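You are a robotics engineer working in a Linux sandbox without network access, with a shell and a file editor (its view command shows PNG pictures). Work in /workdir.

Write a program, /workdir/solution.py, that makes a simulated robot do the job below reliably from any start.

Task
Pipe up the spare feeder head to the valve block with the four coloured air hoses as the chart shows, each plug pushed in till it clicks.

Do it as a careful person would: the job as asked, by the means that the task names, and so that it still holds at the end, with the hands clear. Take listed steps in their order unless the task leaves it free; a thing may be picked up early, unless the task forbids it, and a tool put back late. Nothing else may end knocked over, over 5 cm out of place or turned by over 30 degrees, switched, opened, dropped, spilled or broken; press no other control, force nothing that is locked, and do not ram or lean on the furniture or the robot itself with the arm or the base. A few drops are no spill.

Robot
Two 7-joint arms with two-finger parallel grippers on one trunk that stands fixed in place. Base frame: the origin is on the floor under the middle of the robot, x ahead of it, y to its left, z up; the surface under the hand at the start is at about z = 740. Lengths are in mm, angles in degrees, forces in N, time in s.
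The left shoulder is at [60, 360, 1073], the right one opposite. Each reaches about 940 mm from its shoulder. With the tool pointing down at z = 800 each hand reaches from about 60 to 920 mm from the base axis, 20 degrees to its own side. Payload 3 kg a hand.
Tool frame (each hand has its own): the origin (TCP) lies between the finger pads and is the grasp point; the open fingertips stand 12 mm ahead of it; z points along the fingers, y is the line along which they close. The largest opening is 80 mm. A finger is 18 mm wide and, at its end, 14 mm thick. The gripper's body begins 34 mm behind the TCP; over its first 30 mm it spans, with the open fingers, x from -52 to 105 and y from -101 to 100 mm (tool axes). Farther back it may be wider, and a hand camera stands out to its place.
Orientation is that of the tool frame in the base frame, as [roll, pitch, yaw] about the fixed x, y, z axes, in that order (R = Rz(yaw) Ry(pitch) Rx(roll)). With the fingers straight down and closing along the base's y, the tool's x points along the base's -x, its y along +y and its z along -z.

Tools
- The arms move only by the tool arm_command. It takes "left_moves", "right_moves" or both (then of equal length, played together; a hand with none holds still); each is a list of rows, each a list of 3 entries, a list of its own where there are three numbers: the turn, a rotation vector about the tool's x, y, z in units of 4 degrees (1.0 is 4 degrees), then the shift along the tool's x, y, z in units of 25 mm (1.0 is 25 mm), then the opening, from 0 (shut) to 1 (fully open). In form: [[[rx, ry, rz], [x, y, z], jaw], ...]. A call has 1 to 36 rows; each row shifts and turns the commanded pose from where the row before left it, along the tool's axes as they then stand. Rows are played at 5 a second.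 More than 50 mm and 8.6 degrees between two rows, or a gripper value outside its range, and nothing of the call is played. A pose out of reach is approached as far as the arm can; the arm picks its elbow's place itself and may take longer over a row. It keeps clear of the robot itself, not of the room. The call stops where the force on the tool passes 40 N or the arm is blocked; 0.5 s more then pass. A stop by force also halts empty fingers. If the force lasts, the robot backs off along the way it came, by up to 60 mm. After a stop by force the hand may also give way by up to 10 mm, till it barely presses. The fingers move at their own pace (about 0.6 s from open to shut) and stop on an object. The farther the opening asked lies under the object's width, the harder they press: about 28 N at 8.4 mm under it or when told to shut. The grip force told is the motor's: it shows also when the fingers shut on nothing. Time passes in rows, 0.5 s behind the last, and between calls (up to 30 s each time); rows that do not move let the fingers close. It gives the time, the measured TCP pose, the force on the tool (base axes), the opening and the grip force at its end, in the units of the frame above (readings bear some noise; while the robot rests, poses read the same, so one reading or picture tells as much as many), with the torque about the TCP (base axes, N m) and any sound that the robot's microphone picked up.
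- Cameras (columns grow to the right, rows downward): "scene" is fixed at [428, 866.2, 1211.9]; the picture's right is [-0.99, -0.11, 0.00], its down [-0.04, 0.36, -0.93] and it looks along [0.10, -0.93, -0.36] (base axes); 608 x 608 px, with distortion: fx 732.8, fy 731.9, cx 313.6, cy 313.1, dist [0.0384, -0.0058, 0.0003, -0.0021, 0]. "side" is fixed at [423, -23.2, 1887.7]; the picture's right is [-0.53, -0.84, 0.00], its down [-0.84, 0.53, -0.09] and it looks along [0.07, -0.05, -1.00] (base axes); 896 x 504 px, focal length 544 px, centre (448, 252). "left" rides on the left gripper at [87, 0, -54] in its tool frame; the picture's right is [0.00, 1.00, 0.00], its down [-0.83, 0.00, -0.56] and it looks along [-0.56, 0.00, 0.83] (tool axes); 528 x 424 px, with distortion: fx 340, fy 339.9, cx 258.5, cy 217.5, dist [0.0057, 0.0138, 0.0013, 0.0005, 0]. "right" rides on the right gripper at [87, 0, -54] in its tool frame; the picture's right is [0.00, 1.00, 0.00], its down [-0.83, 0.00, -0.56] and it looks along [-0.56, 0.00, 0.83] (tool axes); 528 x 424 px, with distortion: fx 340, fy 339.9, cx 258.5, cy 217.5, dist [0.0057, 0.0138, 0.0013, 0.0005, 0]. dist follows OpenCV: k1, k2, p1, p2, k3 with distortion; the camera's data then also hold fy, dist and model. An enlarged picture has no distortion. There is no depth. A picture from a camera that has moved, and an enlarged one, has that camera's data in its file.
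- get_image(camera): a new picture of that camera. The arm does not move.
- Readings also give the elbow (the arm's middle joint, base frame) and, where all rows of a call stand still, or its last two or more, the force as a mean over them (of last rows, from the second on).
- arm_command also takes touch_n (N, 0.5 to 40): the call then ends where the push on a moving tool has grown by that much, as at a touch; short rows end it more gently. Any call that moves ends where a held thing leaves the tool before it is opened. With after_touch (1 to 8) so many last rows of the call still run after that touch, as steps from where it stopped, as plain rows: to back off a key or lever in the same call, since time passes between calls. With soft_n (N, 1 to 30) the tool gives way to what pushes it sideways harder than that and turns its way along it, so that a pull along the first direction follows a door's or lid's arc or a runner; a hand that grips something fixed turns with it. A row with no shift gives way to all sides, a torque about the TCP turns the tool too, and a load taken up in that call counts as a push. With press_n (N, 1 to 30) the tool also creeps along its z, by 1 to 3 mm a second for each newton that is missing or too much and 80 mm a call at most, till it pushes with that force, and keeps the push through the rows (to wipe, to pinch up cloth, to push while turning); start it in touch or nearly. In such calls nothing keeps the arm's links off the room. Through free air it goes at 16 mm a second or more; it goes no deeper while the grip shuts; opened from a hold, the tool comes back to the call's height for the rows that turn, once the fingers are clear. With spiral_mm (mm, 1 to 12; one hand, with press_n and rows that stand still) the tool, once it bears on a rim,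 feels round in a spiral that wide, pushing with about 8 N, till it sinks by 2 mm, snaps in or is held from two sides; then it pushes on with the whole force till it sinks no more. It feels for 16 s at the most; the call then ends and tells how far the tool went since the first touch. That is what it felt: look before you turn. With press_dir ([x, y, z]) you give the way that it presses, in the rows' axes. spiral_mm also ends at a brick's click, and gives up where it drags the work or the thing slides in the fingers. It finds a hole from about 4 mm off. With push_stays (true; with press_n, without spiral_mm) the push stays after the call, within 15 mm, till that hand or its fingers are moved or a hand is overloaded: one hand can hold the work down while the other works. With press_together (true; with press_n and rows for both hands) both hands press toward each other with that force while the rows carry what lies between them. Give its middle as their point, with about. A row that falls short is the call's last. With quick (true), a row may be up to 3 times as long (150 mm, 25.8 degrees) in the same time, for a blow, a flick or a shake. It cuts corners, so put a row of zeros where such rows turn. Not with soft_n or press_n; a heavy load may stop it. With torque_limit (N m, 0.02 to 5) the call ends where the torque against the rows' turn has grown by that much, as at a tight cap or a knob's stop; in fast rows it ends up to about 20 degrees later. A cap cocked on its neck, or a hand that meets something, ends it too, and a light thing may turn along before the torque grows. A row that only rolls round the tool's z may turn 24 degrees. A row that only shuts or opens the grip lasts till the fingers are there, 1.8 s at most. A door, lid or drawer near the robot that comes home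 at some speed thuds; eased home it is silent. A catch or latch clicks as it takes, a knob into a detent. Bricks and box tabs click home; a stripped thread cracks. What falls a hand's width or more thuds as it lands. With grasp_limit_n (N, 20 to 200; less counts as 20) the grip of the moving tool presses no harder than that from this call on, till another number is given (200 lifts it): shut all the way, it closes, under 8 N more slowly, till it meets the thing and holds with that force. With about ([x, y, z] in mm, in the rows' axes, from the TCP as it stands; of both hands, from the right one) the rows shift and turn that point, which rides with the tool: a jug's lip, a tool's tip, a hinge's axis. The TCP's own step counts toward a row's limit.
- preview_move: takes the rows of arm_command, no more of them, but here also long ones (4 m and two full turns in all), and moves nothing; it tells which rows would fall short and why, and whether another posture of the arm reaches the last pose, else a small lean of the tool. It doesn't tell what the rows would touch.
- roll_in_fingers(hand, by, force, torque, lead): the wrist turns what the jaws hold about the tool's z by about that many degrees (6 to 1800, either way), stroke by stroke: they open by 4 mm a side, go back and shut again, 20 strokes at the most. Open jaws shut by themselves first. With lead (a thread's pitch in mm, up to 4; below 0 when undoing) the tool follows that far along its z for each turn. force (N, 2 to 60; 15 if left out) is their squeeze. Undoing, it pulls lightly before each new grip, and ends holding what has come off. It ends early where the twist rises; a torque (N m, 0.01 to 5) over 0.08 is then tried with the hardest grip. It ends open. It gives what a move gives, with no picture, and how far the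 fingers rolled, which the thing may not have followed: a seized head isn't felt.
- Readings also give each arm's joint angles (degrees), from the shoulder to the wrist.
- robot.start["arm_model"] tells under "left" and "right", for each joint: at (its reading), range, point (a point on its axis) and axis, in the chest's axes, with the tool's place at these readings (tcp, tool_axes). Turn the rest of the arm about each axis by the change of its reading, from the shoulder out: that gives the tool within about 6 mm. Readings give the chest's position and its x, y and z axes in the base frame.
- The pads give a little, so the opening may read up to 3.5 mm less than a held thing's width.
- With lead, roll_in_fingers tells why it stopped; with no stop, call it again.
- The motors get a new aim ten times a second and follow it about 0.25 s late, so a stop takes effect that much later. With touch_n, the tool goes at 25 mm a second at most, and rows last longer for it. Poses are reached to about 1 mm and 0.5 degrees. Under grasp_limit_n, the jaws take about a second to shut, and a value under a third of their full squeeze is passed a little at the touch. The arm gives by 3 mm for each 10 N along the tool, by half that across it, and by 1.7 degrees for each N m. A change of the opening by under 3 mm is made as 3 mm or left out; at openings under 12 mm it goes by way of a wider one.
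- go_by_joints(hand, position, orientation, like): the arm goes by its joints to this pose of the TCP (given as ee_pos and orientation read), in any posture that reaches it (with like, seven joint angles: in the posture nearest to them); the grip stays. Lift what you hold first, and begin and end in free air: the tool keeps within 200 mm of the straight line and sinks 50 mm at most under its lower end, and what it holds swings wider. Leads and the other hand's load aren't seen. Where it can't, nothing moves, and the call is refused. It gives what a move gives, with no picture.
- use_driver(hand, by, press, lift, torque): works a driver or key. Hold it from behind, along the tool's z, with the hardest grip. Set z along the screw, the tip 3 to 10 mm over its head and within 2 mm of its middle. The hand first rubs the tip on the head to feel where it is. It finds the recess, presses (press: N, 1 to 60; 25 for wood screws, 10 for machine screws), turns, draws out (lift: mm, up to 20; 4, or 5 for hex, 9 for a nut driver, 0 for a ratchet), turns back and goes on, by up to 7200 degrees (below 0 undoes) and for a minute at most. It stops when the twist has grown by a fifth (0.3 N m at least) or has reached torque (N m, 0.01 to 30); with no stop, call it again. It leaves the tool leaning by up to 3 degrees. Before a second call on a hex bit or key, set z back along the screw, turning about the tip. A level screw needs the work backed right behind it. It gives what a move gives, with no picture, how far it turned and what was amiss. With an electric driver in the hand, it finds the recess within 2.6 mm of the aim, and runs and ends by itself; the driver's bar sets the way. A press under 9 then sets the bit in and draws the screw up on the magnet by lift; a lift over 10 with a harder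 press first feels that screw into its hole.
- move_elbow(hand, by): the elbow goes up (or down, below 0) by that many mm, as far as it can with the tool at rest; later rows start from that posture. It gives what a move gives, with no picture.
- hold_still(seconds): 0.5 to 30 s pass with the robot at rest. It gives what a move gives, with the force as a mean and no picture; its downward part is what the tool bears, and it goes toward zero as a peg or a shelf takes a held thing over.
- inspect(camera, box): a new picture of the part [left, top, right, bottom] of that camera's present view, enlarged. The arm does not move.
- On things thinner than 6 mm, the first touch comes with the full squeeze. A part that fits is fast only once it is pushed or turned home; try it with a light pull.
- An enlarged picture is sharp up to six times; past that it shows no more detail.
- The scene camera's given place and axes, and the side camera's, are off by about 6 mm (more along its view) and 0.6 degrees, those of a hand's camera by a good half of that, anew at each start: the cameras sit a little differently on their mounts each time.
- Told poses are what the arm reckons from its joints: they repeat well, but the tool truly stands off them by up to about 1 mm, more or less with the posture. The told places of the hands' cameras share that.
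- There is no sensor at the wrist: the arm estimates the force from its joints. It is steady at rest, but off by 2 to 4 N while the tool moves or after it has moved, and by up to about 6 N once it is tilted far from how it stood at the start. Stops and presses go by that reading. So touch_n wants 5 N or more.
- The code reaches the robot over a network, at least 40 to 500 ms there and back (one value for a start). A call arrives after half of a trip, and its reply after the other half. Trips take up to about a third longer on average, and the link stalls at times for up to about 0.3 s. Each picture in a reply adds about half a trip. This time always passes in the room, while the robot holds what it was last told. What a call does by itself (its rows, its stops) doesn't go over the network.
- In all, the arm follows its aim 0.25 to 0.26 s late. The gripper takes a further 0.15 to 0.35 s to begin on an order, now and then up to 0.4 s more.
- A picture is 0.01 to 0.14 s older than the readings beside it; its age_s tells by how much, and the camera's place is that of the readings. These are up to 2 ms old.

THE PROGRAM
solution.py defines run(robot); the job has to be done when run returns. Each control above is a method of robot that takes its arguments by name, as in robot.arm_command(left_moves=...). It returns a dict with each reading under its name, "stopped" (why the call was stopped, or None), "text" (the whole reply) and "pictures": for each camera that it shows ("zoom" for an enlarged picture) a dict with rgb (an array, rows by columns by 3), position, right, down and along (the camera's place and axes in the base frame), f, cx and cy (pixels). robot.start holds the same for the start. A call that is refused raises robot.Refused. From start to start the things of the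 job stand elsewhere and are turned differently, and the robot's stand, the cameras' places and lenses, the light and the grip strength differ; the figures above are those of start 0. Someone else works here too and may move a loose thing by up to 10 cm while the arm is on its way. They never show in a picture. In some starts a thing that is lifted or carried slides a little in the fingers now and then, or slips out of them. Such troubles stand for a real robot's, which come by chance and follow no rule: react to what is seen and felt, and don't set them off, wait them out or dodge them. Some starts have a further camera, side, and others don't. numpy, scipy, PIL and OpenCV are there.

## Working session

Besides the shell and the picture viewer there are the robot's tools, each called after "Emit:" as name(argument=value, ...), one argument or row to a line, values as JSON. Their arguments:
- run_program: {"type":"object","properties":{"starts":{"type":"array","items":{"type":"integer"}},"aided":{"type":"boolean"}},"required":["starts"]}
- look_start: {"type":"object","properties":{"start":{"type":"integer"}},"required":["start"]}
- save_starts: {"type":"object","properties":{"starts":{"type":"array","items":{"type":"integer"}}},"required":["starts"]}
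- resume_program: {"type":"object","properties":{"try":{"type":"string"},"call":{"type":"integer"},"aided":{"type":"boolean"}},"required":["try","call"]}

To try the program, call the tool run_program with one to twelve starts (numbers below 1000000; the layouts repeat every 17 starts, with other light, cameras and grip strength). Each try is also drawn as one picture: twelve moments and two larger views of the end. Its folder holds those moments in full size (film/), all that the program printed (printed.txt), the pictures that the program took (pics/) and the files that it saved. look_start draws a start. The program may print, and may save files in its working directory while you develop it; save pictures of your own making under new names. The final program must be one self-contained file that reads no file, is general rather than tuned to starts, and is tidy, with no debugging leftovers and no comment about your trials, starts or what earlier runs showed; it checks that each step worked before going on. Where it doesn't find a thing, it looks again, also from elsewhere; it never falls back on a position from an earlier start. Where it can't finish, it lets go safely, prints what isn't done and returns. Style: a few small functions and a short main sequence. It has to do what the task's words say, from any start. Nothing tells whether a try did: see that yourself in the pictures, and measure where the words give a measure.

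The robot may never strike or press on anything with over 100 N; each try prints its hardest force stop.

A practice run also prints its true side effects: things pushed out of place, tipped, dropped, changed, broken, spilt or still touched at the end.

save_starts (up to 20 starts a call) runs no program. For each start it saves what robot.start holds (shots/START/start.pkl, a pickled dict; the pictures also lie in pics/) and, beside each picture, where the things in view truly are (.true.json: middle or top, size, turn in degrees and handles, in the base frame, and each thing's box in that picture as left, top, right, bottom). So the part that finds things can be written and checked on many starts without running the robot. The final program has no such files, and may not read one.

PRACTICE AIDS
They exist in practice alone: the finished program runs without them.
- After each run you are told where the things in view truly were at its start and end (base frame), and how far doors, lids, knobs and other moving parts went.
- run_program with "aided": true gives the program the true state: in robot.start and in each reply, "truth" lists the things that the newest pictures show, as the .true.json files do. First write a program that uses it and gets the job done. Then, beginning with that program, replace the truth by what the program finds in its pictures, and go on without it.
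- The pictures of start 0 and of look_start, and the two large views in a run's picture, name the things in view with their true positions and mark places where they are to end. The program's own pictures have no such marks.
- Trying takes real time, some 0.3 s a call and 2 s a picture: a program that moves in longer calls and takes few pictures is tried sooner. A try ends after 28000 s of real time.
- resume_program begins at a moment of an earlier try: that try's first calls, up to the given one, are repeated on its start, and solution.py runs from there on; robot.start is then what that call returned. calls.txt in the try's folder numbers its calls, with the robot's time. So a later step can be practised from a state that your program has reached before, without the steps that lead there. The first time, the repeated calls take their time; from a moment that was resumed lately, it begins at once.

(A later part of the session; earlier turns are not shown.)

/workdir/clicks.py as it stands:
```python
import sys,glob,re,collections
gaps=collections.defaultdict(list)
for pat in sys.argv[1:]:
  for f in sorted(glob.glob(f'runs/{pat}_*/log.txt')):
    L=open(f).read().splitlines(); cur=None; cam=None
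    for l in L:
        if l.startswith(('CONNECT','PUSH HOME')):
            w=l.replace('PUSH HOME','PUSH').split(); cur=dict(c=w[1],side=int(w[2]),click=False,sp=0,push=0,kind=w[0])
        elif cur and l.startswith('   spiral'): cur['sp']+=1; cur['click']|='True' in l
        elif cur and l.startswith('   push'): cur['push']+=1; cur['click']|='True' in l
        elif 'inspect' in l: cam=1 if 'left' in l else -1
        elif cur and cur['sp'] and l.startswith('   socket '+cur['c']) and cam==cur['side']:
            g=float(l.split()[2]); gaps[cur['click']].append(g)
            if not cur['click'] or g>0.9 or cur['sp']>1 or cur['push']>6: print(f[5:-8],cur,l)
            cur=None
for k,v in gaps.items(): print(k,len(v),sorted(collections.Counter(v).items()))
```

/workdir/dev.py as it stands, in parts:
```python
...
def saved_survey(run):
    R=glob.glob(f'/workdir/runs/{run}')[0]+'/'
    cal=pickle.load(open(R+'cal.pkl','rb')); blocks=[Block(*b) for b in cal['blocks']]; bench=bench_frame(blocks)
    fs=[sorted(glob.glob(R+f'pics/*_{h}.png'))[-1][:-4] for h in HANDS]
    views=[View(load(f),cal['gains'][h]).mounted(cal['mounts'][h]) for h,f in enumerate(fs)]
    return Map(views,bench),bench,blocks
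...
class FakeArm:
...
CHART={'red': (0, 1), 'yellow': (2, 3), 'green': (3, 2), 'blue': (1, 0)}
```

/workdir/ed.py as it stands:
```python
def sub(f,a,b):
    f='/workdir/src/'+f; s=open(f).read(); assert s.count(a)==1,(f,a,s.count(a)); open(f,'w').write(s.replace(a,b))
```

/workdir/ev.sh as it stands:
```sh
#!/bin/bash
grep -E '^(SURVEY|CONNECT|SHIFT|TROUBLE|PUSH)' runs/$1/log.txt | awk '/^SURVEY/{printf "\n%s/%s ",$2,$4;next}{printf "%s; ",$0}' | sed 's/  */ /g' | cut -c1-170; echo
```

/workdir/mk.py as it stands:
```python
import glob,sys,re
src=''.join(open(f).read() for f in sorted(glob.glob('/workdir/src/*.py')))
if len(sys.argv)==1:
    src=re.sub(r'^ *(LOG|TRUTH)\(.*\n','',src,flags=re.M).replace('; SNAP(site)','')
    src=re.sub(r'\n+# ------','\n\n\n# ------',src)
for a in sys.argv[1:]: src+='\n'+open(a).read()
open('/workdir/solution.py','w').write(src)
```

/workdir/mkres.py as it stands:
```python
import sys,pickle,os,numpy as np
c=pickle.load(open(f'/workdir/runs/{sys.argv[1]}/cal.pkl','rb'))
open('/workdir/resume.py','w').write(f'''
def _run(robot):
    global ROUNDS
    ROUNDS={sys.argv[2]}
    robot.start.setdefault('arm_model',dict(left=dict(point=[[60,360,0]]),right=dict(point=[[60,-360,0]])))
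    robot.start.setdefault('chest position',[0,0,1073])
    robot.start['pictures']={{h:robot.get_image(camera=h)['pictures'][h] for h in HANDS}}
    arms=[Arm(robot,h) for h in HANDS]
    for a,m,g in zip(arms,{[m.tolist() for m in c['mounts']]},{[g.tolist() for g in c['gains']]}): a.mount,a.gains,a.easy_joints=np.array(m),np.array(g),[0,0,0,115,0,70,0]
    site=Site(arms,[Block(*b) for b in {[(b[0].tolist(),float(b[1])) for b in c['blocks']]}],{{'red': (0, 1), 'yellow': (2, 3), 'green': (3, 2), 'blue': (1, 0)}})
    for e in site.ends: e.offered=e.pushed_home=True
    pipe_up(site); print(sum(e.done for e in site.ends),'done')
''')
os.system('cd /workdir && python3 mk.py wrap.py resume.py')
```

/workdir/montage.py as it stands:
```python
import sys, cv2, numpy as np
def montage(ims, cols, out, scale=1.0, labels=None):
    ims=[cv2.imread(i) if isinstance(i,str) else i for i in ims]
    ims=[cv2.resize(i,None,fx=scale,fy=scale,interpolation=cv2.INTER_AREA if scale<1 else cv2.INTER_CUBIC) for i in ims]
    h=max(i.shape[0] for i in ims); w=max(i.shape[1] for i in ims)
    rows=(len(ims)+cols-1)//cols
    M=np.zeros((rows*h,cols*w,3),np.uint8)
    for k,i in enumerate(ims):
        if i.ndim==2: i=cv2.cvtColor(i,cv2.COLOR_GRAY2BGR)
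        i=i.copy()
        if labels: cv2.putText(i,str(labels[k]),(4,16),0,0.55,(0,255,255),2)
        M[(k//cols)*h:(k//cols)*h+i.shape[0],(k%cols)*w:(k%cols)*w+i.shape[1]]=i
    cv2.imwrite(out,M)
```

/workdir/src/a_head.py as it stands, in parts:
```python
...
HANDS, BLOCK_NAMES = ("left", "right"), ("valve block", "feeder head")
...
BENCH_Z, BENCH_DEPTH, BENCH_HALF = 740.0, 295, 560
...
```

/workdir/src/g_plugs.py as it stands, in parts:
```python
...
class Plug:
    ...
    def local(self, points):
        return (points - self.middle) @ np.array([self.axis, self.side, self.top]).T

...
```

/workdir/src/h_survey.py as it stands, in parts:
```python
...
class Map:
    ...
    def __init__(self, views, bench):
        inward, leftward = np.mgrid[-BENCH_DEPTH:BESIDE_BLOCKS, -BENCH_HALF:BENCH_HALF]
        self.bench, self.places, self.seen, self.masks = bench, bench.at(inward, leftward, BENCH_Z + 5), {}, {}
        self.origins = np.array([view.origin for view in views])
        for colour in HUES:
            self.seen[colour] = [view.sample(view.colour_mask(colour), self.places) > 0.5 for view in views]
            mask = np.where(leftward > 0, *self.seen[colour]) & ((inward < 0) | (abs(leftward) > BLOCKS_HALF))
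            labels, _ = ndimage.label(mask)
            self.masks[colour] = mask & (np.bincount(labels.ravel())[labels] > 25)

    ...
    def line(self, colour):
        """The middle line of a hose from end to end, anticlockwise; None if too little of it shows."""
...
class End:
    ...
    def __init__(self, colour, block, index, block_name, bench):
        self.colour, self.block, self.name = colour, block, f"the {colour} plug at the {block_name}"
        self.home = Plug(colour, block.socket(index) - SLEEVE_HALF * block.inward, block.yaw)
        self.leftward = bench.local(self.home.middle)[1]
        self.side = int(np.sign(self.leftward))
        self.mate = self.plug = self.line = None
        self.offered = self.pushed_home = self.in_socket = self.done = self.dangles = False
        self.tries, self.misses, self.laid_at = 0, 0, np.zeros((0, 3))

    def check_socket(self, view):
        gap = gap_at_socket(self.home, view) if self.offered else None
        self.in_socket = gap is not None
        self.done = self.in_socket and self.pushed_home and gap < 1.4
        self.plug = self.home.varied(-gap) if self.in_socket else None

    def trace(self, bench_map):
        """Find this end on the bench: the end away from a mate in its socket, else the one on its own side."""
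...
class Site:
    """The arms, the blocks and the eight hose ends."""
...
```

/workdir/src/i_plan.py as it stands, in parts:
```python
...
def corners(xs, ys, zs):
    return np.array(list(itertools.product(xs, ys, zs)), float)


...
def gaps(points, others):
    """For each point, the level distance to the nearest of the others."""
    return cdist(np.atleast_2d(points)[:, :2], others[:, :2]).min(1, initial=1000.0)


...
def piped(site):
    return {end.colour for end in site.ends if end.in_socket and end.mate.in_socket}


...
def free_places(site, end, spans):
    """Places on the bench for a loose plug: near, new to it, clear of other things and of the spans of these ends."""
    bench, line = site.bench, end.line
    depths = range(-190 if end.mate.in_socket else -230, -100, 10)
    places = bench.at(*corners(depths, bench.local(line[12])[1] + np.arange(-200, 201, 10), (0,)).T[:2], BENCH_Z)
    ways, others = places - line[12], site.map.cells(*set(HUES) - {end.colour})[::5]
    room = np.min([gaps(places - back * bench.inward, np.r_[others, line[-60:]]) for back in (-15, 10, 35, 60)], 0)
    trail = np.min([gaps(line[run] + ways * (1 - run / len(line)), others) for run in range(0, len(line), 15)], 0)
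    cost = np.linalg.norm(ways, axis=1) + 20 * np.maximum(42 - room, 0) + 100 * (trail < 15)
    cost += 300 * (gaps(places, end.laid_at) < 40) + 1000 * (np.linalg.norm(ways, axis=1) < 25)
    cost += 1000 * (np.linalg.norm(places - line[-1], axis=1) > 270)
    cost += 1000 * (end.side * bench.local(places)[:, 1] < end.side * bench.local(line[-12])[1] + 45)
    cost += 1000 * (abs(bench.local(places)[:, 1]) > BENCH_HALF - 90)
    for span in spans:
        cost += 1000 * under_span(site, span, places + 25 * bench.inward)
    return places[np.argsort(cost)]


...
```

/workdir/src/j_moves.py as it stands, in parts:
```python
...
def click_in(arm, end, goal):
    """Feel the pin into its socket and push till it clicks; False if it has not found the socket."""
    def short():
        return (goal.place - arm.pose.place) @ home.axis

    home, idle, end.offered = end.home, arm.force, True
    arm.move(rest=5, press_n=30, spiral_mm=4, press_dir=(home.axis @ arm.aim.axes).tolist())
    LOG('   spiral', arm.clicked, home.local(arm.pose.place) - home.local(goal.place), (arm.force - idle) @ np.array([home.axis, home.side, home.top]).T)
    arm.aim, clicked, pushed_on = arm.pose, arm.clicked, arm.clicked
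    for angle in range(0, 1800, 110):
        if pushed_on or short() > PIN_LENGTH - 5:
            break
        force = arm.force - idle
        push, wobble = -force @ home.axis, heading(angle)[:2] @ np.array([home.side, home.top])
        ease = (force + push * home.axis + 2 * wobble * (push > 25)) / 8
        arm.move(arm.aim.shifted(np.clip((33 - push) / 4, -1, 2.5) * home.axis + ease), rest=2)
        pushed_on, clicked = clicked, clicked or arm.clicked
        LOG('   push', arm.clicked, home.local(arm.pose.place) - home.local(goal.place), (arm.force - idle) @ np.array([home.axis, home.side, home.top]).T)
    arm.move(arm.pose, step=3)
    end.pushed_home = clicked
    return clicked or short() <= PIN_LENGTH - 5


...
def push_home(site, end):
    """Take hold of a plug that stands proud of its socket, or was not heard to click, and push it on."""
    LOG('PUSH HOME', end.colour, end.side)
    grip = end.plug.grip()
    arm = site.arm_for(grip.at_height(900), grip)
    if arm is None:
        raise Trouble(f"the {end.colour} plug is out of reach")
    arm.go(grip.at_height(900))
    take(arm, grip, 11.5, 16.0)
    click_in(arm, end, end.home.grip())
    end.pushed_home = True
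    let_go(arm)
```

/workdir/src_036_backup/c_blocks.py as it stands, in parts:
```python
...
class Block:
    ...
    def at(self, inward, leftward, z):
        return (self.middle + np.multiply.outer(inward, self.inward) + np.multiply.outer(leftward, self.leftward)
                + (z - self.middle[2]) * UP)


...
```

```bash
cd /workdir && cat > t52.py <<'E'
from dev import *
S,bench,blocks=saved_survey('046_start419')
site=Site([FakeArm(h) for h in HANDS],blocks,CHART); site.map=S
for e in site.ends: e.in_socket=not(e.colour=='blue' and e.side==-1)
end=[e for e in site.ends if not e.in_socket][0]; end.trace(S)
spans=[o for o in site.ends if o.colour in piped(site)]
print(bench.local(end.line[12]),bench.local(end.line[-12])); print(bench.local(free_places(site,end,spans)[:14]).round().tolist())
for k in range(8):
    p=free_places(site,end,spans)[0]; print(bench.local(p)); end.laid_at=np.vstack([end.laid_at,p])
E
python3 t52.py; python3 - <<'E'
from ed import sub
sub('i_plan.py','''    depths = range(-190 if end.mate.in_socket else -230, -100, 10)
    places = bench.at(*corners(depths, bench.local(line[12])[1] + np.arange(-200, 201, 10), (0,)).T[:2], BENCH_Z)
''','''    inward, leftward, _ = corners(range(-230, -100, 10), bench.local(line[12])[1] + np.arange(-200, 201, 10), (0,)).T
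    places = bench.at(inward, leftward, BENCH_Z)
''')
sub('i_plan.py','''    cost += 300 * (gaps(places, end.laid_at) < 40) + 1000 * (np.linalg.norm(ways, axis=1) < 25)
''','''    cost += 600 * (cdist(places, end.laid_at) < 45).sum(1) + 500 * end.mate.in_socket * (inward < -190)
    cost += 1000 * (np.linalg.norm(ways, axis=1) < 25)
''')
sub('i_plan.py',"(end.side * bench.local(places)[:, 1] <","(end.side * leftward <")
sub('i_plan.py',"(abs(bench.local(places)[:, 1]) >","(abs(leftward) >")
E
python3 t52.py; python3 mkres.py 045_start419 12
```

```text
[-128.5   75.5] [ -9.6 138. ]
[[-180.0, 75.0], [-180.0, 65.0], [-180.0, 85.0], [-180.0, 55.0], [-190.0, 75.0], [-190.0, 85.0], [-190.0, 65.0], [-190.0, 55.0], [-190.0, 45.0], [-180.0, 95.0], [-180.0, 105.0], [-190.0, 95.0], [-180.0, 115.0], [-190.0, 105.0]]
[-180.    75.5]
[-180.    75.5]
[-180.    75.5]
[-180.    75.5]
[-180.    75.5]
[-180.    75.5]
[-180.    75.5]
[-180.    75.5]
[-128.5   75.5] [ -9.6 138. ]
[[-180.0, 75.0], [-180.0, 65.0], [-180.0, 85.0], [-180.0, 55.0], [-190.0, 75.0], [-190.0, 85.0], [-190.0, 65.0], [-190.0, 55.0], [-190.0, 45.0], [-200.0, 75.0], [-200.0, 65.0], [-200.0, 85.0], [-200.0, 55.0], [-200.0, 45.0]]
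[-180.    75.5]
[-210.    35.5]
[-230.    85.5]
[-220.   -14.5]
[-180.    75.5]
[-180.   125.5]
[-160.   175.5]
[-130.   215.5]
```

Emit:
resume_program(
  try="045_start419",
  call=436,
)

```text
start 419: the program ran to its end; ended at 754 s after 90 calls; force stops 0; side effects: none; picture: runs/047_start419/film.png
truly, at the start (base frame, mm): red air hose middle [478.0, -176.0, 743.0]; red hose plug middle [597.0, -191.0, 747.0], turned -119.0 degrees; red hose plug middle [554.0, -270.0, 747.0], turned -119.0 degrees; blue air hose middle [462.0, 273.0, 743.0]; blue hose plug middle [571.0, 325.0, 747.0], turned -86.0 degrees; blue hose plug middle [576.0, 235.0, 747.0], turned -86.0 degrees; yellow air hose middle [367.0, 61.0, 742.0]; yellow hose plug middle [479.0, 104.0, 747.0], turned -91.0 degrees; yellow hose plug middle [478.0, 15.0, 747.0], turned -91.0 degrees; green air hose middle [334.0, -266.0, 742.0]; green hose plug middle [451.0, -238.0, 747.0], turned -98.0 degrees; green hose plug middle [438.0, -325.0, 747.0], turned -98.0 degrees; hose chart middle [877.0, -7.0, 913.0], turned -93.0 degrees
truly, at the end (base frame, mm): red air hose middle [559.0, 8.0, 771.0]; red hose plug middle [651.0, 150.0, 790.0], turned -94.0 degrees; red hose plug middle [627.0, -147.0, 790.0], turned -95.0 degrees; blue air hose middle [573.0, 0.0, 784.0]; blue hose plug middle [647.0, 104.0, 790.0], turned -94.0 degrees; blue hose plug middle [630.0, -101.0, 790.0], turned -95.0 degrees; yellow air hose middle [550.0, -84.0, 773.0]; yellow hose plug middle [644.0, 58.0, 790.0], turned -94.0 degrees; yellow hose plug middle [619.0, -238.0, 790.0], turned -96.0 degrees; green air hose middle [530.0, -80.0, 771.0]; green hose plug middle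 [640.0, 12.0, 790.0], turned -94.0 degrees; green hose plug middle [623.0, -193.0, 790.0], turned -95.0 degrees; hose chart middle [877.0, -7.0, 913.0], turned -93.0 degrees
8 done
```

```bash
cd /workdir && ./ev.sh 047_start419 | cut -c1-130; for n in 10 12; do grep -B14 "^SURVEY $n " runs/045_start419/log.txt | grep '#' | tail -5 | head -1| cut -c1-60; done; awk '/^CONNECT red 1/,/^SURVEY/' runs/045_start421/log.txt | grep -E "spiral |push|held|socket red" | cut -c1-100
```

```text
0/7 SHIFT blue -1 right lean 0 [-159.1 110.6] -47 -> [-208. 104.2] -43; 
1/7 SHIFT blue -1 right lean 0 [-151.3 109.5] -43 -> [-239.1 56.9] -32; 
2/7 SHIFT blue -1 right lean 0 [-137.4 118.2] -13 -> [-276.6 105.7] -13; 
3/7 CONNECT blue -1 left [-222.1 110.5] -173; 
4/8 

# 295 394.5 l 9  [552.5, 182.3, 1109.3] [-179.9, -24.9, 175.
# 347 461.2 l 9  [552.5, 181.7, 1108.1] [179.6, -24.9, 175.6
   held [ 1.5 -0.2] 0.54
# 126 204.5 l 5 {'press_n': 30, 'spiral_mm': 4} [712.8, 206.6, 796.0] [179.4, 18.7, -169.5] F [-2.8,
   spiral False [-2.5  0.2 -0.8] [-9.5  0.8  0.3]
   push False [-2.5  0.2 -0.8] [-9.1  1.2  2.8]
   push False [-2.5  0.2 -0.8] [-15.1   1.1   2.1]
   push False [-2.5  0.2 -0.8] [-24.    1.9   4.2]
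   push False [-2.2  0.3 -0.8] [-29.1   1.5   3.7]
   push False [-1.9  0.3 -0.8] [-31.    1.9   4.4]
   push False [-1.8  0.1 -0.9] [-31.1   1.7   2.8]
   push False [-1.8  0.1 -0.9] [-31.    1.7   2.8]
   push False [-0.5  0.3 -0.5] [-29.1   0.8   2.1]
   push False [-0.3  0.3 -0.5] [-29.4   0.7   2. ]
   push False [ 0.9  0.4 -0.4] [-28.9   1.2   2.3]
   push False [ 2.3  0.3 -0.2] [-28.7   1.6   2. ]
   push False [5.2 0.1 0.2] [-24.5   1.2  -0.1]
   push True [6.8 0.3 0. ] [-23.8   1.1   0.1]
   push False [6.9 0.3 0. ] [-29.4   0.7   1.5]
   socket red 1.2 1.0
```

```bash
cd /workdir && grep -A4 "inspect left" runs/045_start421/log.txt | grep "socket" | awk '{printf "%s %s; ",$2,$3}'; echo; awk '/^CONNECT red 1/,/^SURVEY/' runs/045_start421/log.txt | grep -E "^# 1(2[4-9]|3[6-9]|4[0-4]) " | cut -c1-330; cat crop.py; ls runs/045_start421/pics | tail -8
```

```text
red 1.2; red 0.4; red -0.4; red 0.6; red -0.2; red 1.0; yellow -0.8; red -0.6; red 0.6; yellow -0.6; red -0.2; red 1.0; yellow -0.6; green -0.6; red 0.6; yellow -0.6; green -0.8; red 0.4; yellow -0.6; green -0.8; red 0.6; yellow -0.6; green -1.0; blue -1.0; 
# 124 inspect left
# 125 200.1 l 5  [696.5, 202.5, 795.6] [-179.8, 20.4, -169.3] F [-0.5, 0.0, 0.4] o 13.4 J [25, 39, -11, 115, -13, 9, 40] 
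# 126 204.5 l 5 {'press_n': 30, 'spiral_mm': 4} [712.8, 206.6, 796.0] [179.4, 18.7, -169.5] F [-2.8, 0.1, 1.3] o 13.4 J [22, 40, -9, 110, -12, 13, 38] ['the left tool went since the first touch: [10.8, 2.5, 0.5]', 'stopped in row 5 (left hand): it sank and bears again, or is held from two sides; the commanded pose is now the mea
# 127 206.0 l 3  [712.8, 206.6, 796.0] [179.9, 18.9, -169.3] F [-9.8, -0.3, 3.4] o 13.4 J [22, 40, -9, 110, -12, 13, 38] 
# 128 207.5 l 3  [712.8, 206.6, 796.0] [179.9, 18.8, -169.3] F [-15.6, -1.6, 2.8] o 13.4 J [22, 40, -9, 110, -12, 13, 38] 
# 129 208.9 l 3  [712.8, 206.6, 796.0] [179.9, 18.6, -169.4] F [-24.5, -2.4, 4.9] o 13.4 J [21, 40, -9, 110, -12, 13, 37] 
# 136 219.3 l 3  [716.1, 207.4, 796.4] [179.8, 18.0, -169.5] F [-29.1, -4.1, 3.1] o 13.6 J [21, 41, -8, 109, -12, 14, 37] 
# 137 220.8 l 3  [717.4, 207.6, 796.6] [179.8, 18.0, -169.5] F [-29.1, -3.4, 2.7] o 13.6 J [20, 41, -8, 109, -11, 15, 36] 
# 138 222.2 l 3  [720.3, 207.9, 797.0] [179.8, 18.1, -169.5] F [-23.8, -3.1, 0.2] o 13.6 J [20, 41, -8, 108, -11, 15, 36] 
# 139 223.6 l 3  [721.9, 208.4, 796.8] [179.8, 18.2, -169.5] F [-24.0, -3.4, 0.9] o 13.6 J [20, 41, -8, 108, -11, 15, 36] ['heard: snap']
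# 140 225.0 l 3  [722.0, 208.4, 796.8] [179.8, 18.1, -169.5] F [-29.6, -4.5, 2.1] o 13.6 J [20, 41, -8, 108, -11, 15, 36] 
# 141 226.6 l 4  [721.9, 208.3, 796.8] [179.9, 18.4, -169.4] F [-2.2, -0.2, 0.3] o 13.6 J [20, 41, -8, 108, -11, 14, 36] 
# 142 228.1 l 2  [721.8, 208.3, 796.1] [179.9, 18.4, -169.4] F [-2.8, 0.3, 0.3] o 24.6 J [20, 41, -8, 108, -11, 14, 36] 
# 143 229.9 l 4  [708.7, 205.9, 834.8] [179.9, 18.4, -169.4] F [-0.9, -0.6, -2.2] o 24.6 J [21, 35, -8, 113, -12, 16, 37] 
# 144 231.2 l 2  [709.1, 205.8, 909.2] [179.9, 18.4, -169.4] F [-1.1, -1.5, -1.2] o 24.6 J [21, 26, -8, 114, -11, 24, 35] 
import cv2,sys
from montage import *
ids=[int(a) for a in sys.argv[2:]]
ims=[cv2.copyMakeBorder(cv2.imread(f'runs/{sys.argv[1]}/map{i:02d}.png')[:,250:900],1,1,1,1,cv2.BORDER_CONSTANT,value=(90,90,90)) for i in ids]
montage(ims,3,'v/m.png',0.75,ids)
414_left.json
414_left.png
415_right.json
415_right.png
416_zoom.json
416_zoom.png
417_zoom.json
417_zoom.png
```

```bash
cd /workdir && python3 clicks.py 02? 03? 04? | cut -c1-200; for r in runs/02[1-7]_* runs/03[348]_* runs/045_*; do [ -f $r/log.txt ] && echo "$(grep -c 'heard:.*snap' $r/log.txt) $(tail -1 $r/printed.txt | cut -c1-9)"; done | sort | uniq -c
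```

```text
024_start49 {'c': 'green', 'side': 1, 'click': False, 'sp': 1, 'push': 17, 'kind': 'CONNECT'}    socket green 4.6 0.99
027_start108 {'c': 'yellow', 'side': 1, 'click': True, 'sp': 1, 'push': 8, 'kind': 'CONNECT'}    socket yellow -0.8 1.0
027_start109 {'c': 'yellow', 'side': 1, 'click': True, 'sp': 2, 'push': 6, 'kind': 'CONNECT'}    socket yellow -0.6 1.0
027_start114 {'c': 'yellow', 'side': -1, 'click': True, 'sp': 1, 'push': 8, 'kind': 'CONNECT'}    socket yellow -1.0 1.0
033_start254 {'c': 'yellow', 'side': 1, 'click': False, 'sp': 1, 'push': 17, 'kind': 'CONNECT'}    socket yellow 2.8 1.0
033_start254 {'c': 'yellow', 'side': 1, 'click': True, 'sp': 1, 'push': 12, 'kind': 'PUSH'}    socket yellow -1.0 1.0
034_start312 {'c': 'red', 'side': 1, 'click': True, 'sp': 1, 'push': 7, 'kind': 'CONNECT'}    socket red -1.2 1.0
034_start322 {'c': 'yellow', 'side': -1, 'click': False, 'sp': 1, 'push': 17, 'kind': 'CONNECT'}    socket yellow 4.6 1.0
035_start322 {'c': 'red', 'side': 1, 'click': False, 'sp': 3, 'push': 17, 'kind': 'CONNECT'}    socket red 4.4 1.0
036_start322 {'c': 'yellow', 'side': 1, 'click': True, 'sp': 1, 'push': 8, 'kind': 'CONNECT'}    socket yellow -0.4 1.0
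045_start421 {'c': 'red', 'side': 1, 'click': True, 'sp': 1, 'push': 14, 'kind': 'CONNECT'}    socket red 1.2 1.0
True 637 [(-1.8, 4), (-1.6, 13), (-1.4, 35), (-1.2, 69), (-1.0, 102), (-0.8, 108), (-0.6, 108), (-0.4, 95), (-0.2, 56), (0.0, 24), (0.2, 14), (0.4, 3), (0.6, 4), (0.8, 1), (1.2, 1)]
False 4 [(2.8, 1), (4.4, 1), (4.6, 2)]
      1 0 4 done
      1 0 No hose i
      1 2 Refused: 
      1 3 4 done
      1 4 Not done:
      2 6 8 done
      1 6 Not click
      1 7 Not click
      2 7 Not done:
     63 8 All eight
```

```bash
cd /workdir && python3 - <<'E'
from ed import sub
sub('h_survey.py',"self.offered = self.pushed_home = self.in_socket","self.offered = self.clicked = self.in_socket")
sub('h_survey.py',"""        self.tries, self.misses, self.laid_at = 0, 0, np.zeros((0, 3))
""","""        self.tries = self.misses = self.pushes = 0
        self.laid_at = np.zeros((0, 3))
""")
sub('h_survey.py',"""    def check_socket(self, view):
""","""    def check_socket(self, view):
        \"\"\"The plug is home if it is seen to sit flush and was heard to click, or else withstood three more pushes.\"\"\"
""")
sub('h_survey.py',"self.in_socket and self.pushed_home and gap < 1.4","self.in_socket and (gap < 2.2 if self.clicked else self.pushes >= 3 and gap < 1.4)")
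sub('j_moves.py',"end.pushed_home = clicked","end.clicked = clicked")
sub('j_moves.py',"end.pushed_home = True","end.pushes += 1")
E
sed -i 's/e.pushed_home/e.clicked/' mkres.py; grep -n pushed_home src/*.py; python3 mk.py && python3 -c "import solution" && md5sum solution.py && cp solution.py final_048.py; grep -cE "LOG|TRUTH|SNAP" solution.py; awk 'length>120' solution.py
```

```text
d9dfa2801c101a0f3f282aef0457e8bb  solution.py
0
```

Emit:
run_program(
  starts=[510,511,512,513,514,515,516,517,518,519,520,521],
)

```text
start 510: the program ran to its end; ended at 493 s after 342 calls; force stops 0; side effects: none; picture: runs/048_start510/film.png
truly, at the start (base frame, mm): red air hose middle [479.0, -89.0, 743.0]; red hose plug middle [600.0, -83.0, 747.0], turned -109.0 degrees; red hose plug middle [570.0, -168.0, 747.0], turned -109.0 degrees; blue air hose middle [529.0, 296.0, 743.0]; blue hose plug middle [636.0, 241.0, 747.0], turned -139.0 degrees; blue hose plug middle [567.0, 182.0, 747.0], turned -139.0 degrees; yellow air hose middle [460.0, 48.0, 743.0]; yellow hose plug middle [579.0, 62.0, 747.0], turned -105.0 degrees; yellow hose plug middle [556.0, -25.0, 747.0], turned -105.0 degrees; green air hose middle [392.0, -397.0, 743.0]; green hose plug middle [495.0, -333.0, 747.0], turned -80.0 degrees; green hose plug middle [510.0, -422.0, 747.0], turned -80.0 degrees; hose chart middle [866.0, -222.0, 913.0], turned -117.0 degrees
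truly, at the end (base frame, mm): red air hose middle [584.0, 6.0, 772.0]; red hose plug middle [694.0, 135.0, 790.0], turned -101.0 degrees; red hose plug middle [633.0, -157.0, 790.0], turned -103.0 degrees; blue air hose middle [564.0, 9.0, 769.0]; blue hose plug middle [684.0, 90.0, 790.0], turned -102.0 degrees; blue hose plug middle [642.0, -112.0, 790.0], turned -102.0 degrees; yellow air hose middle [564.0, -85.0, 774.0]; yellow hose plug middle [675.0, 44.0, 790.0], turned -100.0 degrees; yellow hose plug middle [614.0, -247.0, 790.0], turned -103.0 degrees; green air hose middle [545.0, -79.0, 772.0]; green hose plug middle [665.0, 0.0, 790.0], turned -102.0 degrees; green hose plug middle [624.0, -202.0, 790.0], turned -102.0 degrees; hose chart middle [866.0, -222.0, 913.0], turned -117.0 degrees
All eight plugs are clicked in.

start 511: the program ran to its end; ended at 510 s after 277 calls; force stops 0; side effects: none; picture: runs/048_start511/film.png
truly, at the start (base frame, mm): red air hose middle [378.0, -35.0, 743.0]; red hose plug middle [497.0, -47.0, 747.0], turned -118.0 degrees; red hose plug middle [455.0, -127.0, 747.0], turned -118.0 degrees; blue air hose middle [288.0, 437.0, 743.0]; blue hose plug middle [408.0, 424.0, 747.0], turned -118.0 degrees; blue hose plug middle [366.0, 345.0, 747.0], turned -118.0 degrees; yellow air hose middle [305.0, 257.0, 743.0]; yellow hose plug middle [425.0, 250.0, 747.0], turned -115.0 degrees; yellow hose plug middle [387.0, 168.0, 747.0], turned -115.0 degrees; green air hose middle [382.0, -312.0, 743.0]; green hose plug middle [451.0, -214.0, 747.0], turned -57.0 degrees; green hose plug middle [500.0, -289.0, 747.0], turned -57.0 degrees; hose chart middle [802.0, 13.0, 913.0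], turned -97.0 degrees
truly, at the end (base frame, mm): red air hose middle [475.0, 138.0, 772.0]; red hose plug middle [549.0, 290.0, 790.0], turned -87.0 degrees; red hose plug middle [562.0, -7.0, 790.0], turned -88.0 degrees; blue air hose middle [455.0, 136.0, 769.0]; blue hose plug middle [551.0, 244.0, 790.0], turned -88.0 degrees; blue hose plug middle [560.0, 39.0, 790.0], turned -88.0 degrees; yellow air hose middle [479.0, 46.0, 773.0]; yellow hose plug middle [553.0, 198.0, 790.0], turned -87.0 degrees; yellow hose plug middle [566.0, -99.0, 790.0], turned -88.0 degrees; green air hose middle [457.0, 46.0, 771.0]; green hose plug middle [555.0, 152.0, 790.0], turned -87.0 degrees; green hose plug middle [564.0, -53.0, 790.0], turned -88.0 degrees; hose chart middle [802.0, 13.0, 913.0], turned -97.0 degrees
All eight plugs are clicked in.

start 512: the program ran to its end; ended at 510 s after 361 calls; force stops 0; side effects: none; picture: runs/048_start512/film.png
truly, at the start (base frame, mm): red air hose middle [479.0, 153.0, 743.0]; red hose plug middle [595.0, 184.0, 747.0], turned -98.0 degrees; red hose plug middle [585.0, 95.0, 747.0], turned -97.0 degrees; blue air hose middle [448.0, 527.0, 743.0]; blue hose plug middle [569.0, 527.0, 747.0], turned -112.0 degrees; blue hose plug middle [535.0, 444.0, 747.0], turned -112.0 degrees; yellow air hose middle [367.0, 209.0, 744.0]; yellow hose plug middle [474.0, 280.0, 747.0], turned -75.0 degrees; yellow hose plug middle [483.0, 171.0, 748.0], turned -85.0 degrees; green air hose middle [542.0, -97.0, 743.0]; green hose plug middle [659.0, -72.0, 747.0], turned -100.0 degrees; green hose plug middle [644.0, -161.0, 747.0], turned -100.0 degrees; hose chart middle [869.0, 212.0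, 913.0], turned -83.0 degrees
truly, at the end (base frame, mm): red air hose middle [537.0, 188.0, 772.0]; red hose plug middle [587.0, 350.0, 790.0], turned -78.0 degrees; red hose plug middle [646.0, 58.0, 790.0], turned -80.0 degrees; blue air hose middle [516.0, 182.0, 772.0]; blue hose plug middle [596.0, 305.0, 790.0], turned -79.0 degrees; blue hose plug middle [637.0, 103.0, 790.0], turned -79.0 degrees; yellow air hose middle [555.0, 98.0, 774.0]; yellow hose plug middle [605.0, 260.0, 790.0], turned -78.0 degrees; yellow hose plug middle [664.0, -32.0, 790.0], turned -79.0 degrees; green air hose middle [534.0, 95.0, 771.0]; green hose plug middle [614.0, 215.0, 790.0], turned -78.0 degrees; green hose plug middle [655.0, 13.0, 790.0], turned -79.0 degrees
All eight plugs are clicked in.

start 513: the program ran to its end; ended at 569 s after 327 calls; force stops 0; side effects: none; picture: runs/048_start513/film.png
truly, at the start (base frame, mm): red air hose middle [475.0, -28.0, 743.0]; red hose plug middle [595.0, -27.0, 747.0], turned -111.0 degrees; red hose plug middle [562.0, -110.0, 747.0], turned -111.0 degrees; blue air hose middle [313.0, 415.0, 741.0]; blue hose plug middle [433.0, 413.0, 747.0], turned -112.0 degrees; blue hose plug middle [399.0, 331.0, 747.0], turned -112.0 degrees; yellow air hose middle [486.0, 221.0, 743.0]; yellow hose plug middle [568.0, 309.0, 747.0], turned -65.0 degrees; yellow hose plug middle [606.0, 228.0, 747.0], turned -65.0 degrees; green air hose middle [584.0, -181.0, 743.0]; green hose plug middle [698.0, -145.0, 747.0], turned -94.0 degrees; green hose plug middle [692.0, -234.0, 747.0], turned -94.0 degrees; hose chart middle [910.0, 37.0, 913.0], turned -94.0 degrees
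truly, at the end (base frame, mm): red air hose middle [560.0, 148.0, 773.0]; red hose plug middle [619.0, 306.0, 790.0], turned -81.0 degrees; red hose plug middle [661.0, 12.0, 790.0], turned -83.0 degrees; blue air hose middle [540.0, 143.0, 771.0]; blue hose plug middle [626.0, 261.0, 790.0], turned -82.0 degrees; blue hose plug middle [655.0, 57.0, 790.0], turned -82.0 degrees; yellow air hose middle [574.0, 56.0, 771.0]; yellow hose plug middle [632.0, 215.0, 790.0], turned -82.0 degrees; yellow hose plug middle [675.0, -80.0, 790.0], turned -82.0 degrees; green air hose middle [553.0, 53.0, 768.0]; green hose plug middle [639.0, 170.0, 790.0], turned -82.0 degrees; green hose plug middle [668.0, -34.0, 790.0], turned -82.0 degrees; hose chart middle [910.0, 37.0, 913.0], turned -94.0 degrees
All eight plugs are clicked in.

start 514: the program ran to its end; ended at 533 s after 384 calls; force stops 0; side effects: none; picture: runs/048_start514/film.png
truly, at the start (base frame, mm): red air hose middle [544.0, -75.0, 743.0]; red hose plug middle [664.0, -65.0, 747.0], turned -107.0 degrees; red hose plug middle [638.0, -151.0, 747.0], turned -107.0 degrees; blue air hose middle [499.0, 405.0, 741.0]; blue hose plug middle [617.0, 381.0, 747.0], turned -123.0 degrees; blue hose plug middle [569.0, 306.0, 747.0], turned -123.0 degrees; yellow air hose middle [492.0, 139.0, 743.0]; yellow hose plug middle [611.0, 124.0, 747.0], turned -119.0 degrees; yellow hose plug middle [568.0, 45.0, 747.0], turned -119.0 degrees; green air hose middle [396.0, -285.0, 743.0]; green hose plug middle [516.0, -279.0, 747.0], turned -109.0 degrees; green hose plug middle [487.0, -364.0, 747.0], turned -109.0 degrees
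truly, at the end (base frame, mm): red air hose middle [629.0, 58.0, 772.0]; red hose plug middle [742.0, 183.0, 790.0], turned -103.0 degrees; red hose plug middle [671.0, -106.0, 790.0], turned -104.0 degrees; blue air hose middle [607.0, 62.0, 772.0]; blue hose plug middle [731.0, 138.0, 790.0], turned -104.0 degrees; blue hose plug middle [682.0, -61.0, 790.0], turned -104.0 degrees; yellow air hose middle [605.0, -31.0, 773.0]; yellow hose plug middle [720.0, 94.0, 790.0], turned -103.0 degrees; yellow hose plug middle [648.0, -195.0, 790.0], turned -105.0 degrees; green air hose middle [585.0, -26.0, 769.0]; green hose plug middle [709.0, 49.0, 790.0], turned -103.0 degrees; green hose plug middle [659.0, -151.0, 790.0], turned -104.0 degrees
All eight plugs are clicked in.

start 515: the program ran to its end; ended at 502 s after 346 calls; force stops 0; side effects: none; picture: runs/048_start515/film.png
truly, at the start (base frame, mm): red air hose middle [556.0, 34.0, 750.0]; red hose plug middle [675.0, 65.0, 747.0], turned -103.0 degrees; red hose plug middle [655.0, -23.0, 747.0], turned -103.0 degrees; blue air hose middle [599.0, 381.0, 743.0]; blue hose plug middle [718.0, 402.0, 747.0], turned -102.0 degrees; blue hose plug middle [699.0, 314.0, 747.0], turned -102.0 degrees; yellow air hose middle [451.0, -45.0, 743.0]; yellow hose plug middle [517.0, 57.0, 747.0], turned -54.0 degrees; yellow hose plug middle [569.0, -16.0, 747.0], turned -54.0 degrees; green air hose middle [479.0, -219.0, 743.0]; green hose plug middle [595.0, -187.0, 747.0], turned -96.0 degrees; green hose plug middle [585.0, -277.0, 747.0], turned -96.0 degrees
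truly, at the end (base frame, mm): red air hose middle [610.0, 67.0, 772.0]; red hose plug middle [680.0, 222.0, 790.0], turned -86.0 degrees; red hose plug middle [699.0, -75.0, 790.0], turned -87.0 degrees; blue air hose middle [587.0, 66.0, 772.0]; blue hose plug middle [683.0, 176.0, 790.0], turned -86.0 degrees; blue hose plug middle [696.0, -29.0, 790.0], turned -86.0 degrees; yellow air hose middle [614.0, -23.0, 773.0]; yellow hose plug middle [686.0, 130.0, 790.0], turned -86.0 degrees; yellow hose plug middle [705.0, -167.0, 790.0], turned -87.0 degrees; green air hose middle [594.0, -24.0, 770.0]; green hose plug middle [689.0, 84.0, 790.0], turned -86.0 degrees; green hose plug middle [702.0, -121.0, 790.0], turned -86.0 degrees; hose chart middle [929.0, -5.0, 913.0], turned -73.0 degrees
All eight plugs are clicked in.

start 516: the program ran to its end; ended at 504 s after 324 calls; force stops 0; side effects: none; picture: runs/048_start516/film.png
truly, at the start (base frame, mm): red air hose middle [365.0, -186.0, 743.0]; red hose plug middle [464.0, -117.0, 747.0], turned -77.0 degrees; red hose plug middle [484.0, -205.0, 747.0], turned -77.0 degrees; blue air hose middle [350.0, 428.0, 743.0]; blue hose plug middle [470.0, 416.0, 747.0], turned -117.0 degrees; blue hose plug middle [429.0, 337.0, 747.0], turned -117.0 degrees; yellow air hose middle [288.0, 150.0, 743.0]; yellow hose plug middle [404.0, 182.0, 747.0], turned -96.0 degrees; yellow hose plug middle [395.0, 93.0, 747.0], turned -96.0 degrees; green air hose middle [343.0, -309.0, 743.0]; green hose plug middle [462.0, -292.0, 747.0], turned -103.0 degrees; green hose plug middle [441.0, -379.0, 747.0], turned -103.0 degrees; hose chart middle [814.0, -71.0, 913.0], turned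 -92.0 degrees
truly, at the end (base frame, mm): red air hose middle [445.0, 69.0, 772.0]; red hose plug middle [523.0, 219.0, 790.0], turned -89.0 degrees; red hose plug middle [527.0, -79.0, 790.0], turned -90.0 degrees; blue air hose middle [423.0, 68.0, 772.0]; blue hose plug middle [524.0, 173.0, 790.0], turned -89.0 degrees; blue hose plug middle [526.0, -33.0, 790.0], turned -90.0 degrees; yellow air hose middle [445.0, -23.0, 773.0]; yellow hose plug middle [524.0, 127.0, 790.0], turned -88.0 degrees; yellow hose plug middle [528.0, -171.0, 790.0], turned -90.0 degrees; green air hose middle [424.0, -22.0, 770.0]; green hose plug middle [525.0, 81.0, 790.0], turned -89.0 degrees; green hose plug middle [527.0, -125.0, 790.0], turned -89.0 degrees
All eight plugs are clicked in.

start 517: the program ran to its end; ended at 577 s after 390 calls; force stops 0; side effects: pressed on rewinder with the arm or base; picture: runs/048_start517/film.png
truly, at the start (base frame, mm): red air hose middle [360.0, -181.0, 743.0]; red hose plug middle [454.0, -106.0, 747.0], turned -73.0 degrees; red hose plug middle [480.0, -192.0, 747.0], turned -73.0 degrees; blue air hose middle [516.0, 210.0, 743.0]; blue hose plug middle [608.0, 287.0, 747.0], turned -72.0 degrees; blue hose plug middle [637.0, 202.0, 747.0], turned -72.0 degrees; yellow air hose middle [400.0, 11.0, 743.0]; yellow hose plug middle [514.0, 50.0, 747.0], turned -93.0 degrees; yellow hose plug middle [510.0, -39.0, 747.0], turned -93.0 degrees; green air hose middle [390.0, -371.0, 743.0]; green hose plug middle [504.0, -333.0, 747.0], turned -93.0 degrees; green hose plug middle [499.0, -422.0, 747.0], turned -93.0 degrees; hose chart middle [807.0, -167.0, 913.0], turned -94.0 degrees
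truly, at the end (base frame, mm): red air hose middle [465.0, -74.0, 773.0]; red hose plug middle [550.0, 72.0, 790.0], turned -91.0 degrees; red hose plug middle [542.0, -225.0, 790.0], turned -93.0 degrees; blue air hose middle [444.0, -76.0, 772.0]; blue hose plug middle [549.0, 26.0, 790.0], turned -92.0 degrees; blue hose plug middle [544.0, -179.0, 790.0], turned -92.0 degrees; yellow air hose middle [461.0, -166.0, 778.0]; yellow hose plug middle [548.0, -20.0, 790.0], turned -91.0 degrees; yellow hose plug middle [540.0, -317.0, 790.0], turned -92.0 degrees; green air hose middle [443.0, -165.0, 766.0]; green hose plug middle [547.0, -66.0, 790.0], turned -91.0 degrees; green hose plug middle [541.0, -272.0, 790.0], turned -91.0 degrees
All eight plugs are clicked in.

start 518: the program ran to its end; ended at 598 s after 341 calls; force stops 0; side effects: none; picture: runs/048_start518/film.png
truly, at the start (base frame, mm): red air hose middle [398.0, -357.0, 743.0]; red hose plug middle [504.0, -302.0, 747.0], turned -83.0 degrees; red hose plug middle [515.0, -391.0, 747.0], turned -83.0 degrees; blue air hose middle [383.0, 120.0, 741.0]; blue hose plug middle [499.0, 152.0, 747.0], turned -96.0 degrees; blue hose plug middle [489.0, 63.0, 747.0], turned -96.0 degrees; yellow air hose middle [495.0, -86.0, 743.0]; yellow hose plug middle [616.0, -81.0, 747.0], turned -109.0 degrees; yellow hose plug middle [586.0, -166.0, 747.0], turned -109.0 degrees; green air hose middle [321.0, -483.0, 743.0]; green hose plug middle [422.0, -418.0, 747.0], turned -79.0 degrees; green hose plug middle [439.0, -506.0, 747.0], turned -79.0 degrees; hose chart middle [793.0, -217.0, 913.0], turned -102.0 degrees
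truly, at the end (base frame, mm): red air hose middle [544.0, -128.0, 774.0]; red hose plug middle [657.0, -2.0, 790.0], turned -103.0 degrees; red hose plug middle [588.0, -292.0, 790.0], turned -103.0 degrees; blue air hose middle [523.0, -125.0, 770.0]; blue hose plug middle [646.0, -47.0, 790.0], turned -103.0 degrees; blue hose plug middle [599.0, -247.0, 790.0], turned -104.0 degrees; yellow air hose middle [523.0, -218.0, 772.0]; yellow hose plug middle [636.0, -92.0, 790.0], turned -103.0 degrees; yellow hose plug middle [567.0, -381.0, 790.0], turned -104.0 degrees; green air hose middle [501.0, -212.0, 772.0]; green hose plug middle [625.0, -136.0, 790.0], turned -102.0 degrees; green hose plug middle [578.0, -337.0, 790.0], turned -103.0 degrees; hose chart middle [793.0, -217.0, 913.0], turned -102.0 degrees
All eight plugs are clicked in.

start 519: the program ran to its end; ended at 539 s after 353 calls; force stops 0; side effects: none; picture: runs/048_start519/film.png
truly, at the start (base frame, mm): red air hose middle [622.0, -47.0, 743.0]; red hose plug middle [742.0, -49.0, 747.0], turned -113.0 degrees; red hose plug middle [708.0, -132.0, 747.0], turned -113.0 degrees; blue air hose middle [536.0, 282.0, 743.0]; blue hose plug middle [637.0, 348.0, 747.0], turned -79.0 degrees; blue hose plug middle [654.0, 259.0, 747.0], turned -79.0 degrees; yellow air hose middle [474.0, 166.0, 743.0]; yellow hose plug middle [591.0, 197.0, 747.0], turned -97.0 degrees; yellow hose plug middle [580.0, 108.0, 747.0], turned -97.0 degrees; green air hose middle [693.0, -398.0, 743.0]; green hose plug middle [781.0, -316.0, 747.0], turned -69.0 degrees; green hose plug middle [813.0, -400.0, 747.0], turned -69.0 degrees
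truly, at the end (base frame, mm): red air hose middle [651.0, 69.0, 771.0]; red hose plug middle [705.0, 229.0, 790.0], turned -80.0 degrees; red hose plug middle [756.0, -64.0, 790.0], turned -81.0 degrees; blue air hose middle [631.0, 64.0, 768.0]; blue hose plug middle [713.0, 184.0, 790.0], turned -80.0 degrees; blue hose plug middle [748.0, -19.0, 790.0], turned -81.0 degrees; yellow air hose middle [666.0, -22.0, 774.0]; yellow hose plug middle [721.0, 138.0, 790.0], turned -79.0 degrees; yellow hose plug middle [772.0, -155.0, 790.0], turned -81.0 degrees; green air hose middle [645.0, -25.0, 772.0]; green hose plug middle [729.0, 93.0, 790.0], turned -80.0 degrees; green hose plug middle [764.0, -109.0, 790.0], turned -81.0 degrees; hose chart middle [943.0, 146.0, 913.0], turned -90.0 degrees
All eight plugs are clicked in.

start 520: the program ran to its end; ended at 561 s after 324 calls; force stops 0; side effects: none; picture: runs/048_start520/film.png
truly, at the start (base frame, mm): red air hose middle [499.0, -4.0, 743.0]; red hose plug middle [619.0, -7.0, 747.0], turned -113.0 degrees; red hose plug middle [584.0, -90.0, 747.0], turned -113.0 degrees; blue air hose middle [605.0, 423.0, 743.0]; blue hose plug middle [720.0, 389.0, 747.0], turned -129.0 degrees; blue hose plug middle [664.0, 318.0, 747.0], turned -129.0 degrees; yellow air hose middle [427.0, 31.0, 745.0]; yellow hose plug middle [542.0, 66.0, 747.0], turned -95.0 degrees; yellow hose plug middle [536.0, -22.0, 748.0], turned -96.0 degrees; green air hose middle [354.0, -309.0, 741.0]; green hose plug middle [467.0, -269.0, 747.0], turned -93.0 degrees; green hose plug middle [463.0, -358.0, 747.0], turned -92.0 degrees; hose chart middle [892.0, -43.0, 913.0], turned -84.0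 degrees
truly, at the end (base frame, mm): red air hose middle [587.0, 18.0, 772.0]; red hose plug middle [678.0, 161.0, 790.0], turned -93.0 degrees; red hose plug middle [657.0, -136.0, 790.0], turned -94.0 degrees; blue air hose middle [566.0, 18.0, 772.0]; blue hose plug middle [675.0, 115.0, 790.0], turned -94.0 degrees; blue hose plug middle [661.0, -90.0, 790.0], turned -94.0 degrees; yellow air hose middle [580.0, -73.0, 774.0]; yellow hose plug middle [672.0, 69.0, 790.0], turned -94.0 degrees; yellow hose plug middle [651.0, -228.0, 790.0], turned -95.0 degrees; green air hose middle [560.0, -71.0, 770.0]; green hose plug middle [669.0, 23.0, 790.0], turned -94.0 degrees; green hose plug middle [654.0, -182.0, 790.0], turned -94.0 degrees
All eight plugs are clicked in.

start 521: the program ran to its end; ended at 399 s after 292 calls; force stops 0; side effects: none; picture: runs/048_start521/film.png
truly, at the start (base frame, mm): red air hose middle [478.0, -177.0, 743.0]; red hose plug middle [597.0, -191.0, 747.0], turned -119.0 degrees; red hose plug middle [554.0, -270.0, 747.0], turned -119.0 degrees; blue air hose middle [462.0, 273.0, 743.0]; blue hose plug middle [571.0, 324.0, 747.0], turned -86.0 degrees; blue hose plug middle [576.0, 235.0, 747.0], turned -86.0 degrees; yellow air hose middle [367.0, 61.0, 742.0]; yellow hose plug middle [479.0, 104.0, 747.0], turned -91.0 degrees; yellow hose plug middle [478.0, 15.0, 747.0], turned -91.0 degrees; green air hose middle [334.0, -266.0, 742.0]; green hose plug middle [451.0, -238.0, 747.0], turned -98.0 degrees; green hose plug middle [438.0, -326.0, 747.0], turned -98.0 degrees; hose chart middle [877.0, -8.0, 913.0], turned -93.0 degrees
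truly, at the end (base frame, mm): red air hose middle [558.0, 7.0, 772.0]; red hose plug middle [651.0, 149.0, 790.0], turned -93.0 degrees; red hose plug middle [627.0, -147.0, 790.0], turned -95.0 degrees; blue air hose middle [537.0, 8.0, 772.0]; blue hose plug middle [648.0, 104.0, 790.0], turned -95.0 degrees; blue hose plug middle [630.0, -101.0, 790.0], turned -95.0 degrees; yellow air hose middle [550.0, -84.0, 773.0]; yellow hose plug middle [644.0, 58.0, 790.0], turned -94.0 degrees; yellow hose plug middle [619.0, -239.0, 790.0], turned -96.0 degrees; green air hose middle [530.0, -81.0, 770.0]; green hose plug middle [640.0, 12.0, 790.0], turned -94.0 degrees; green hose plug middle [623.0, -193.0, 790.0], turned -95.0 degrees; hose chart middle [877.0, -8.0, 913.0], turned -93.0 degrees
All eight plugs are clicked in.
```

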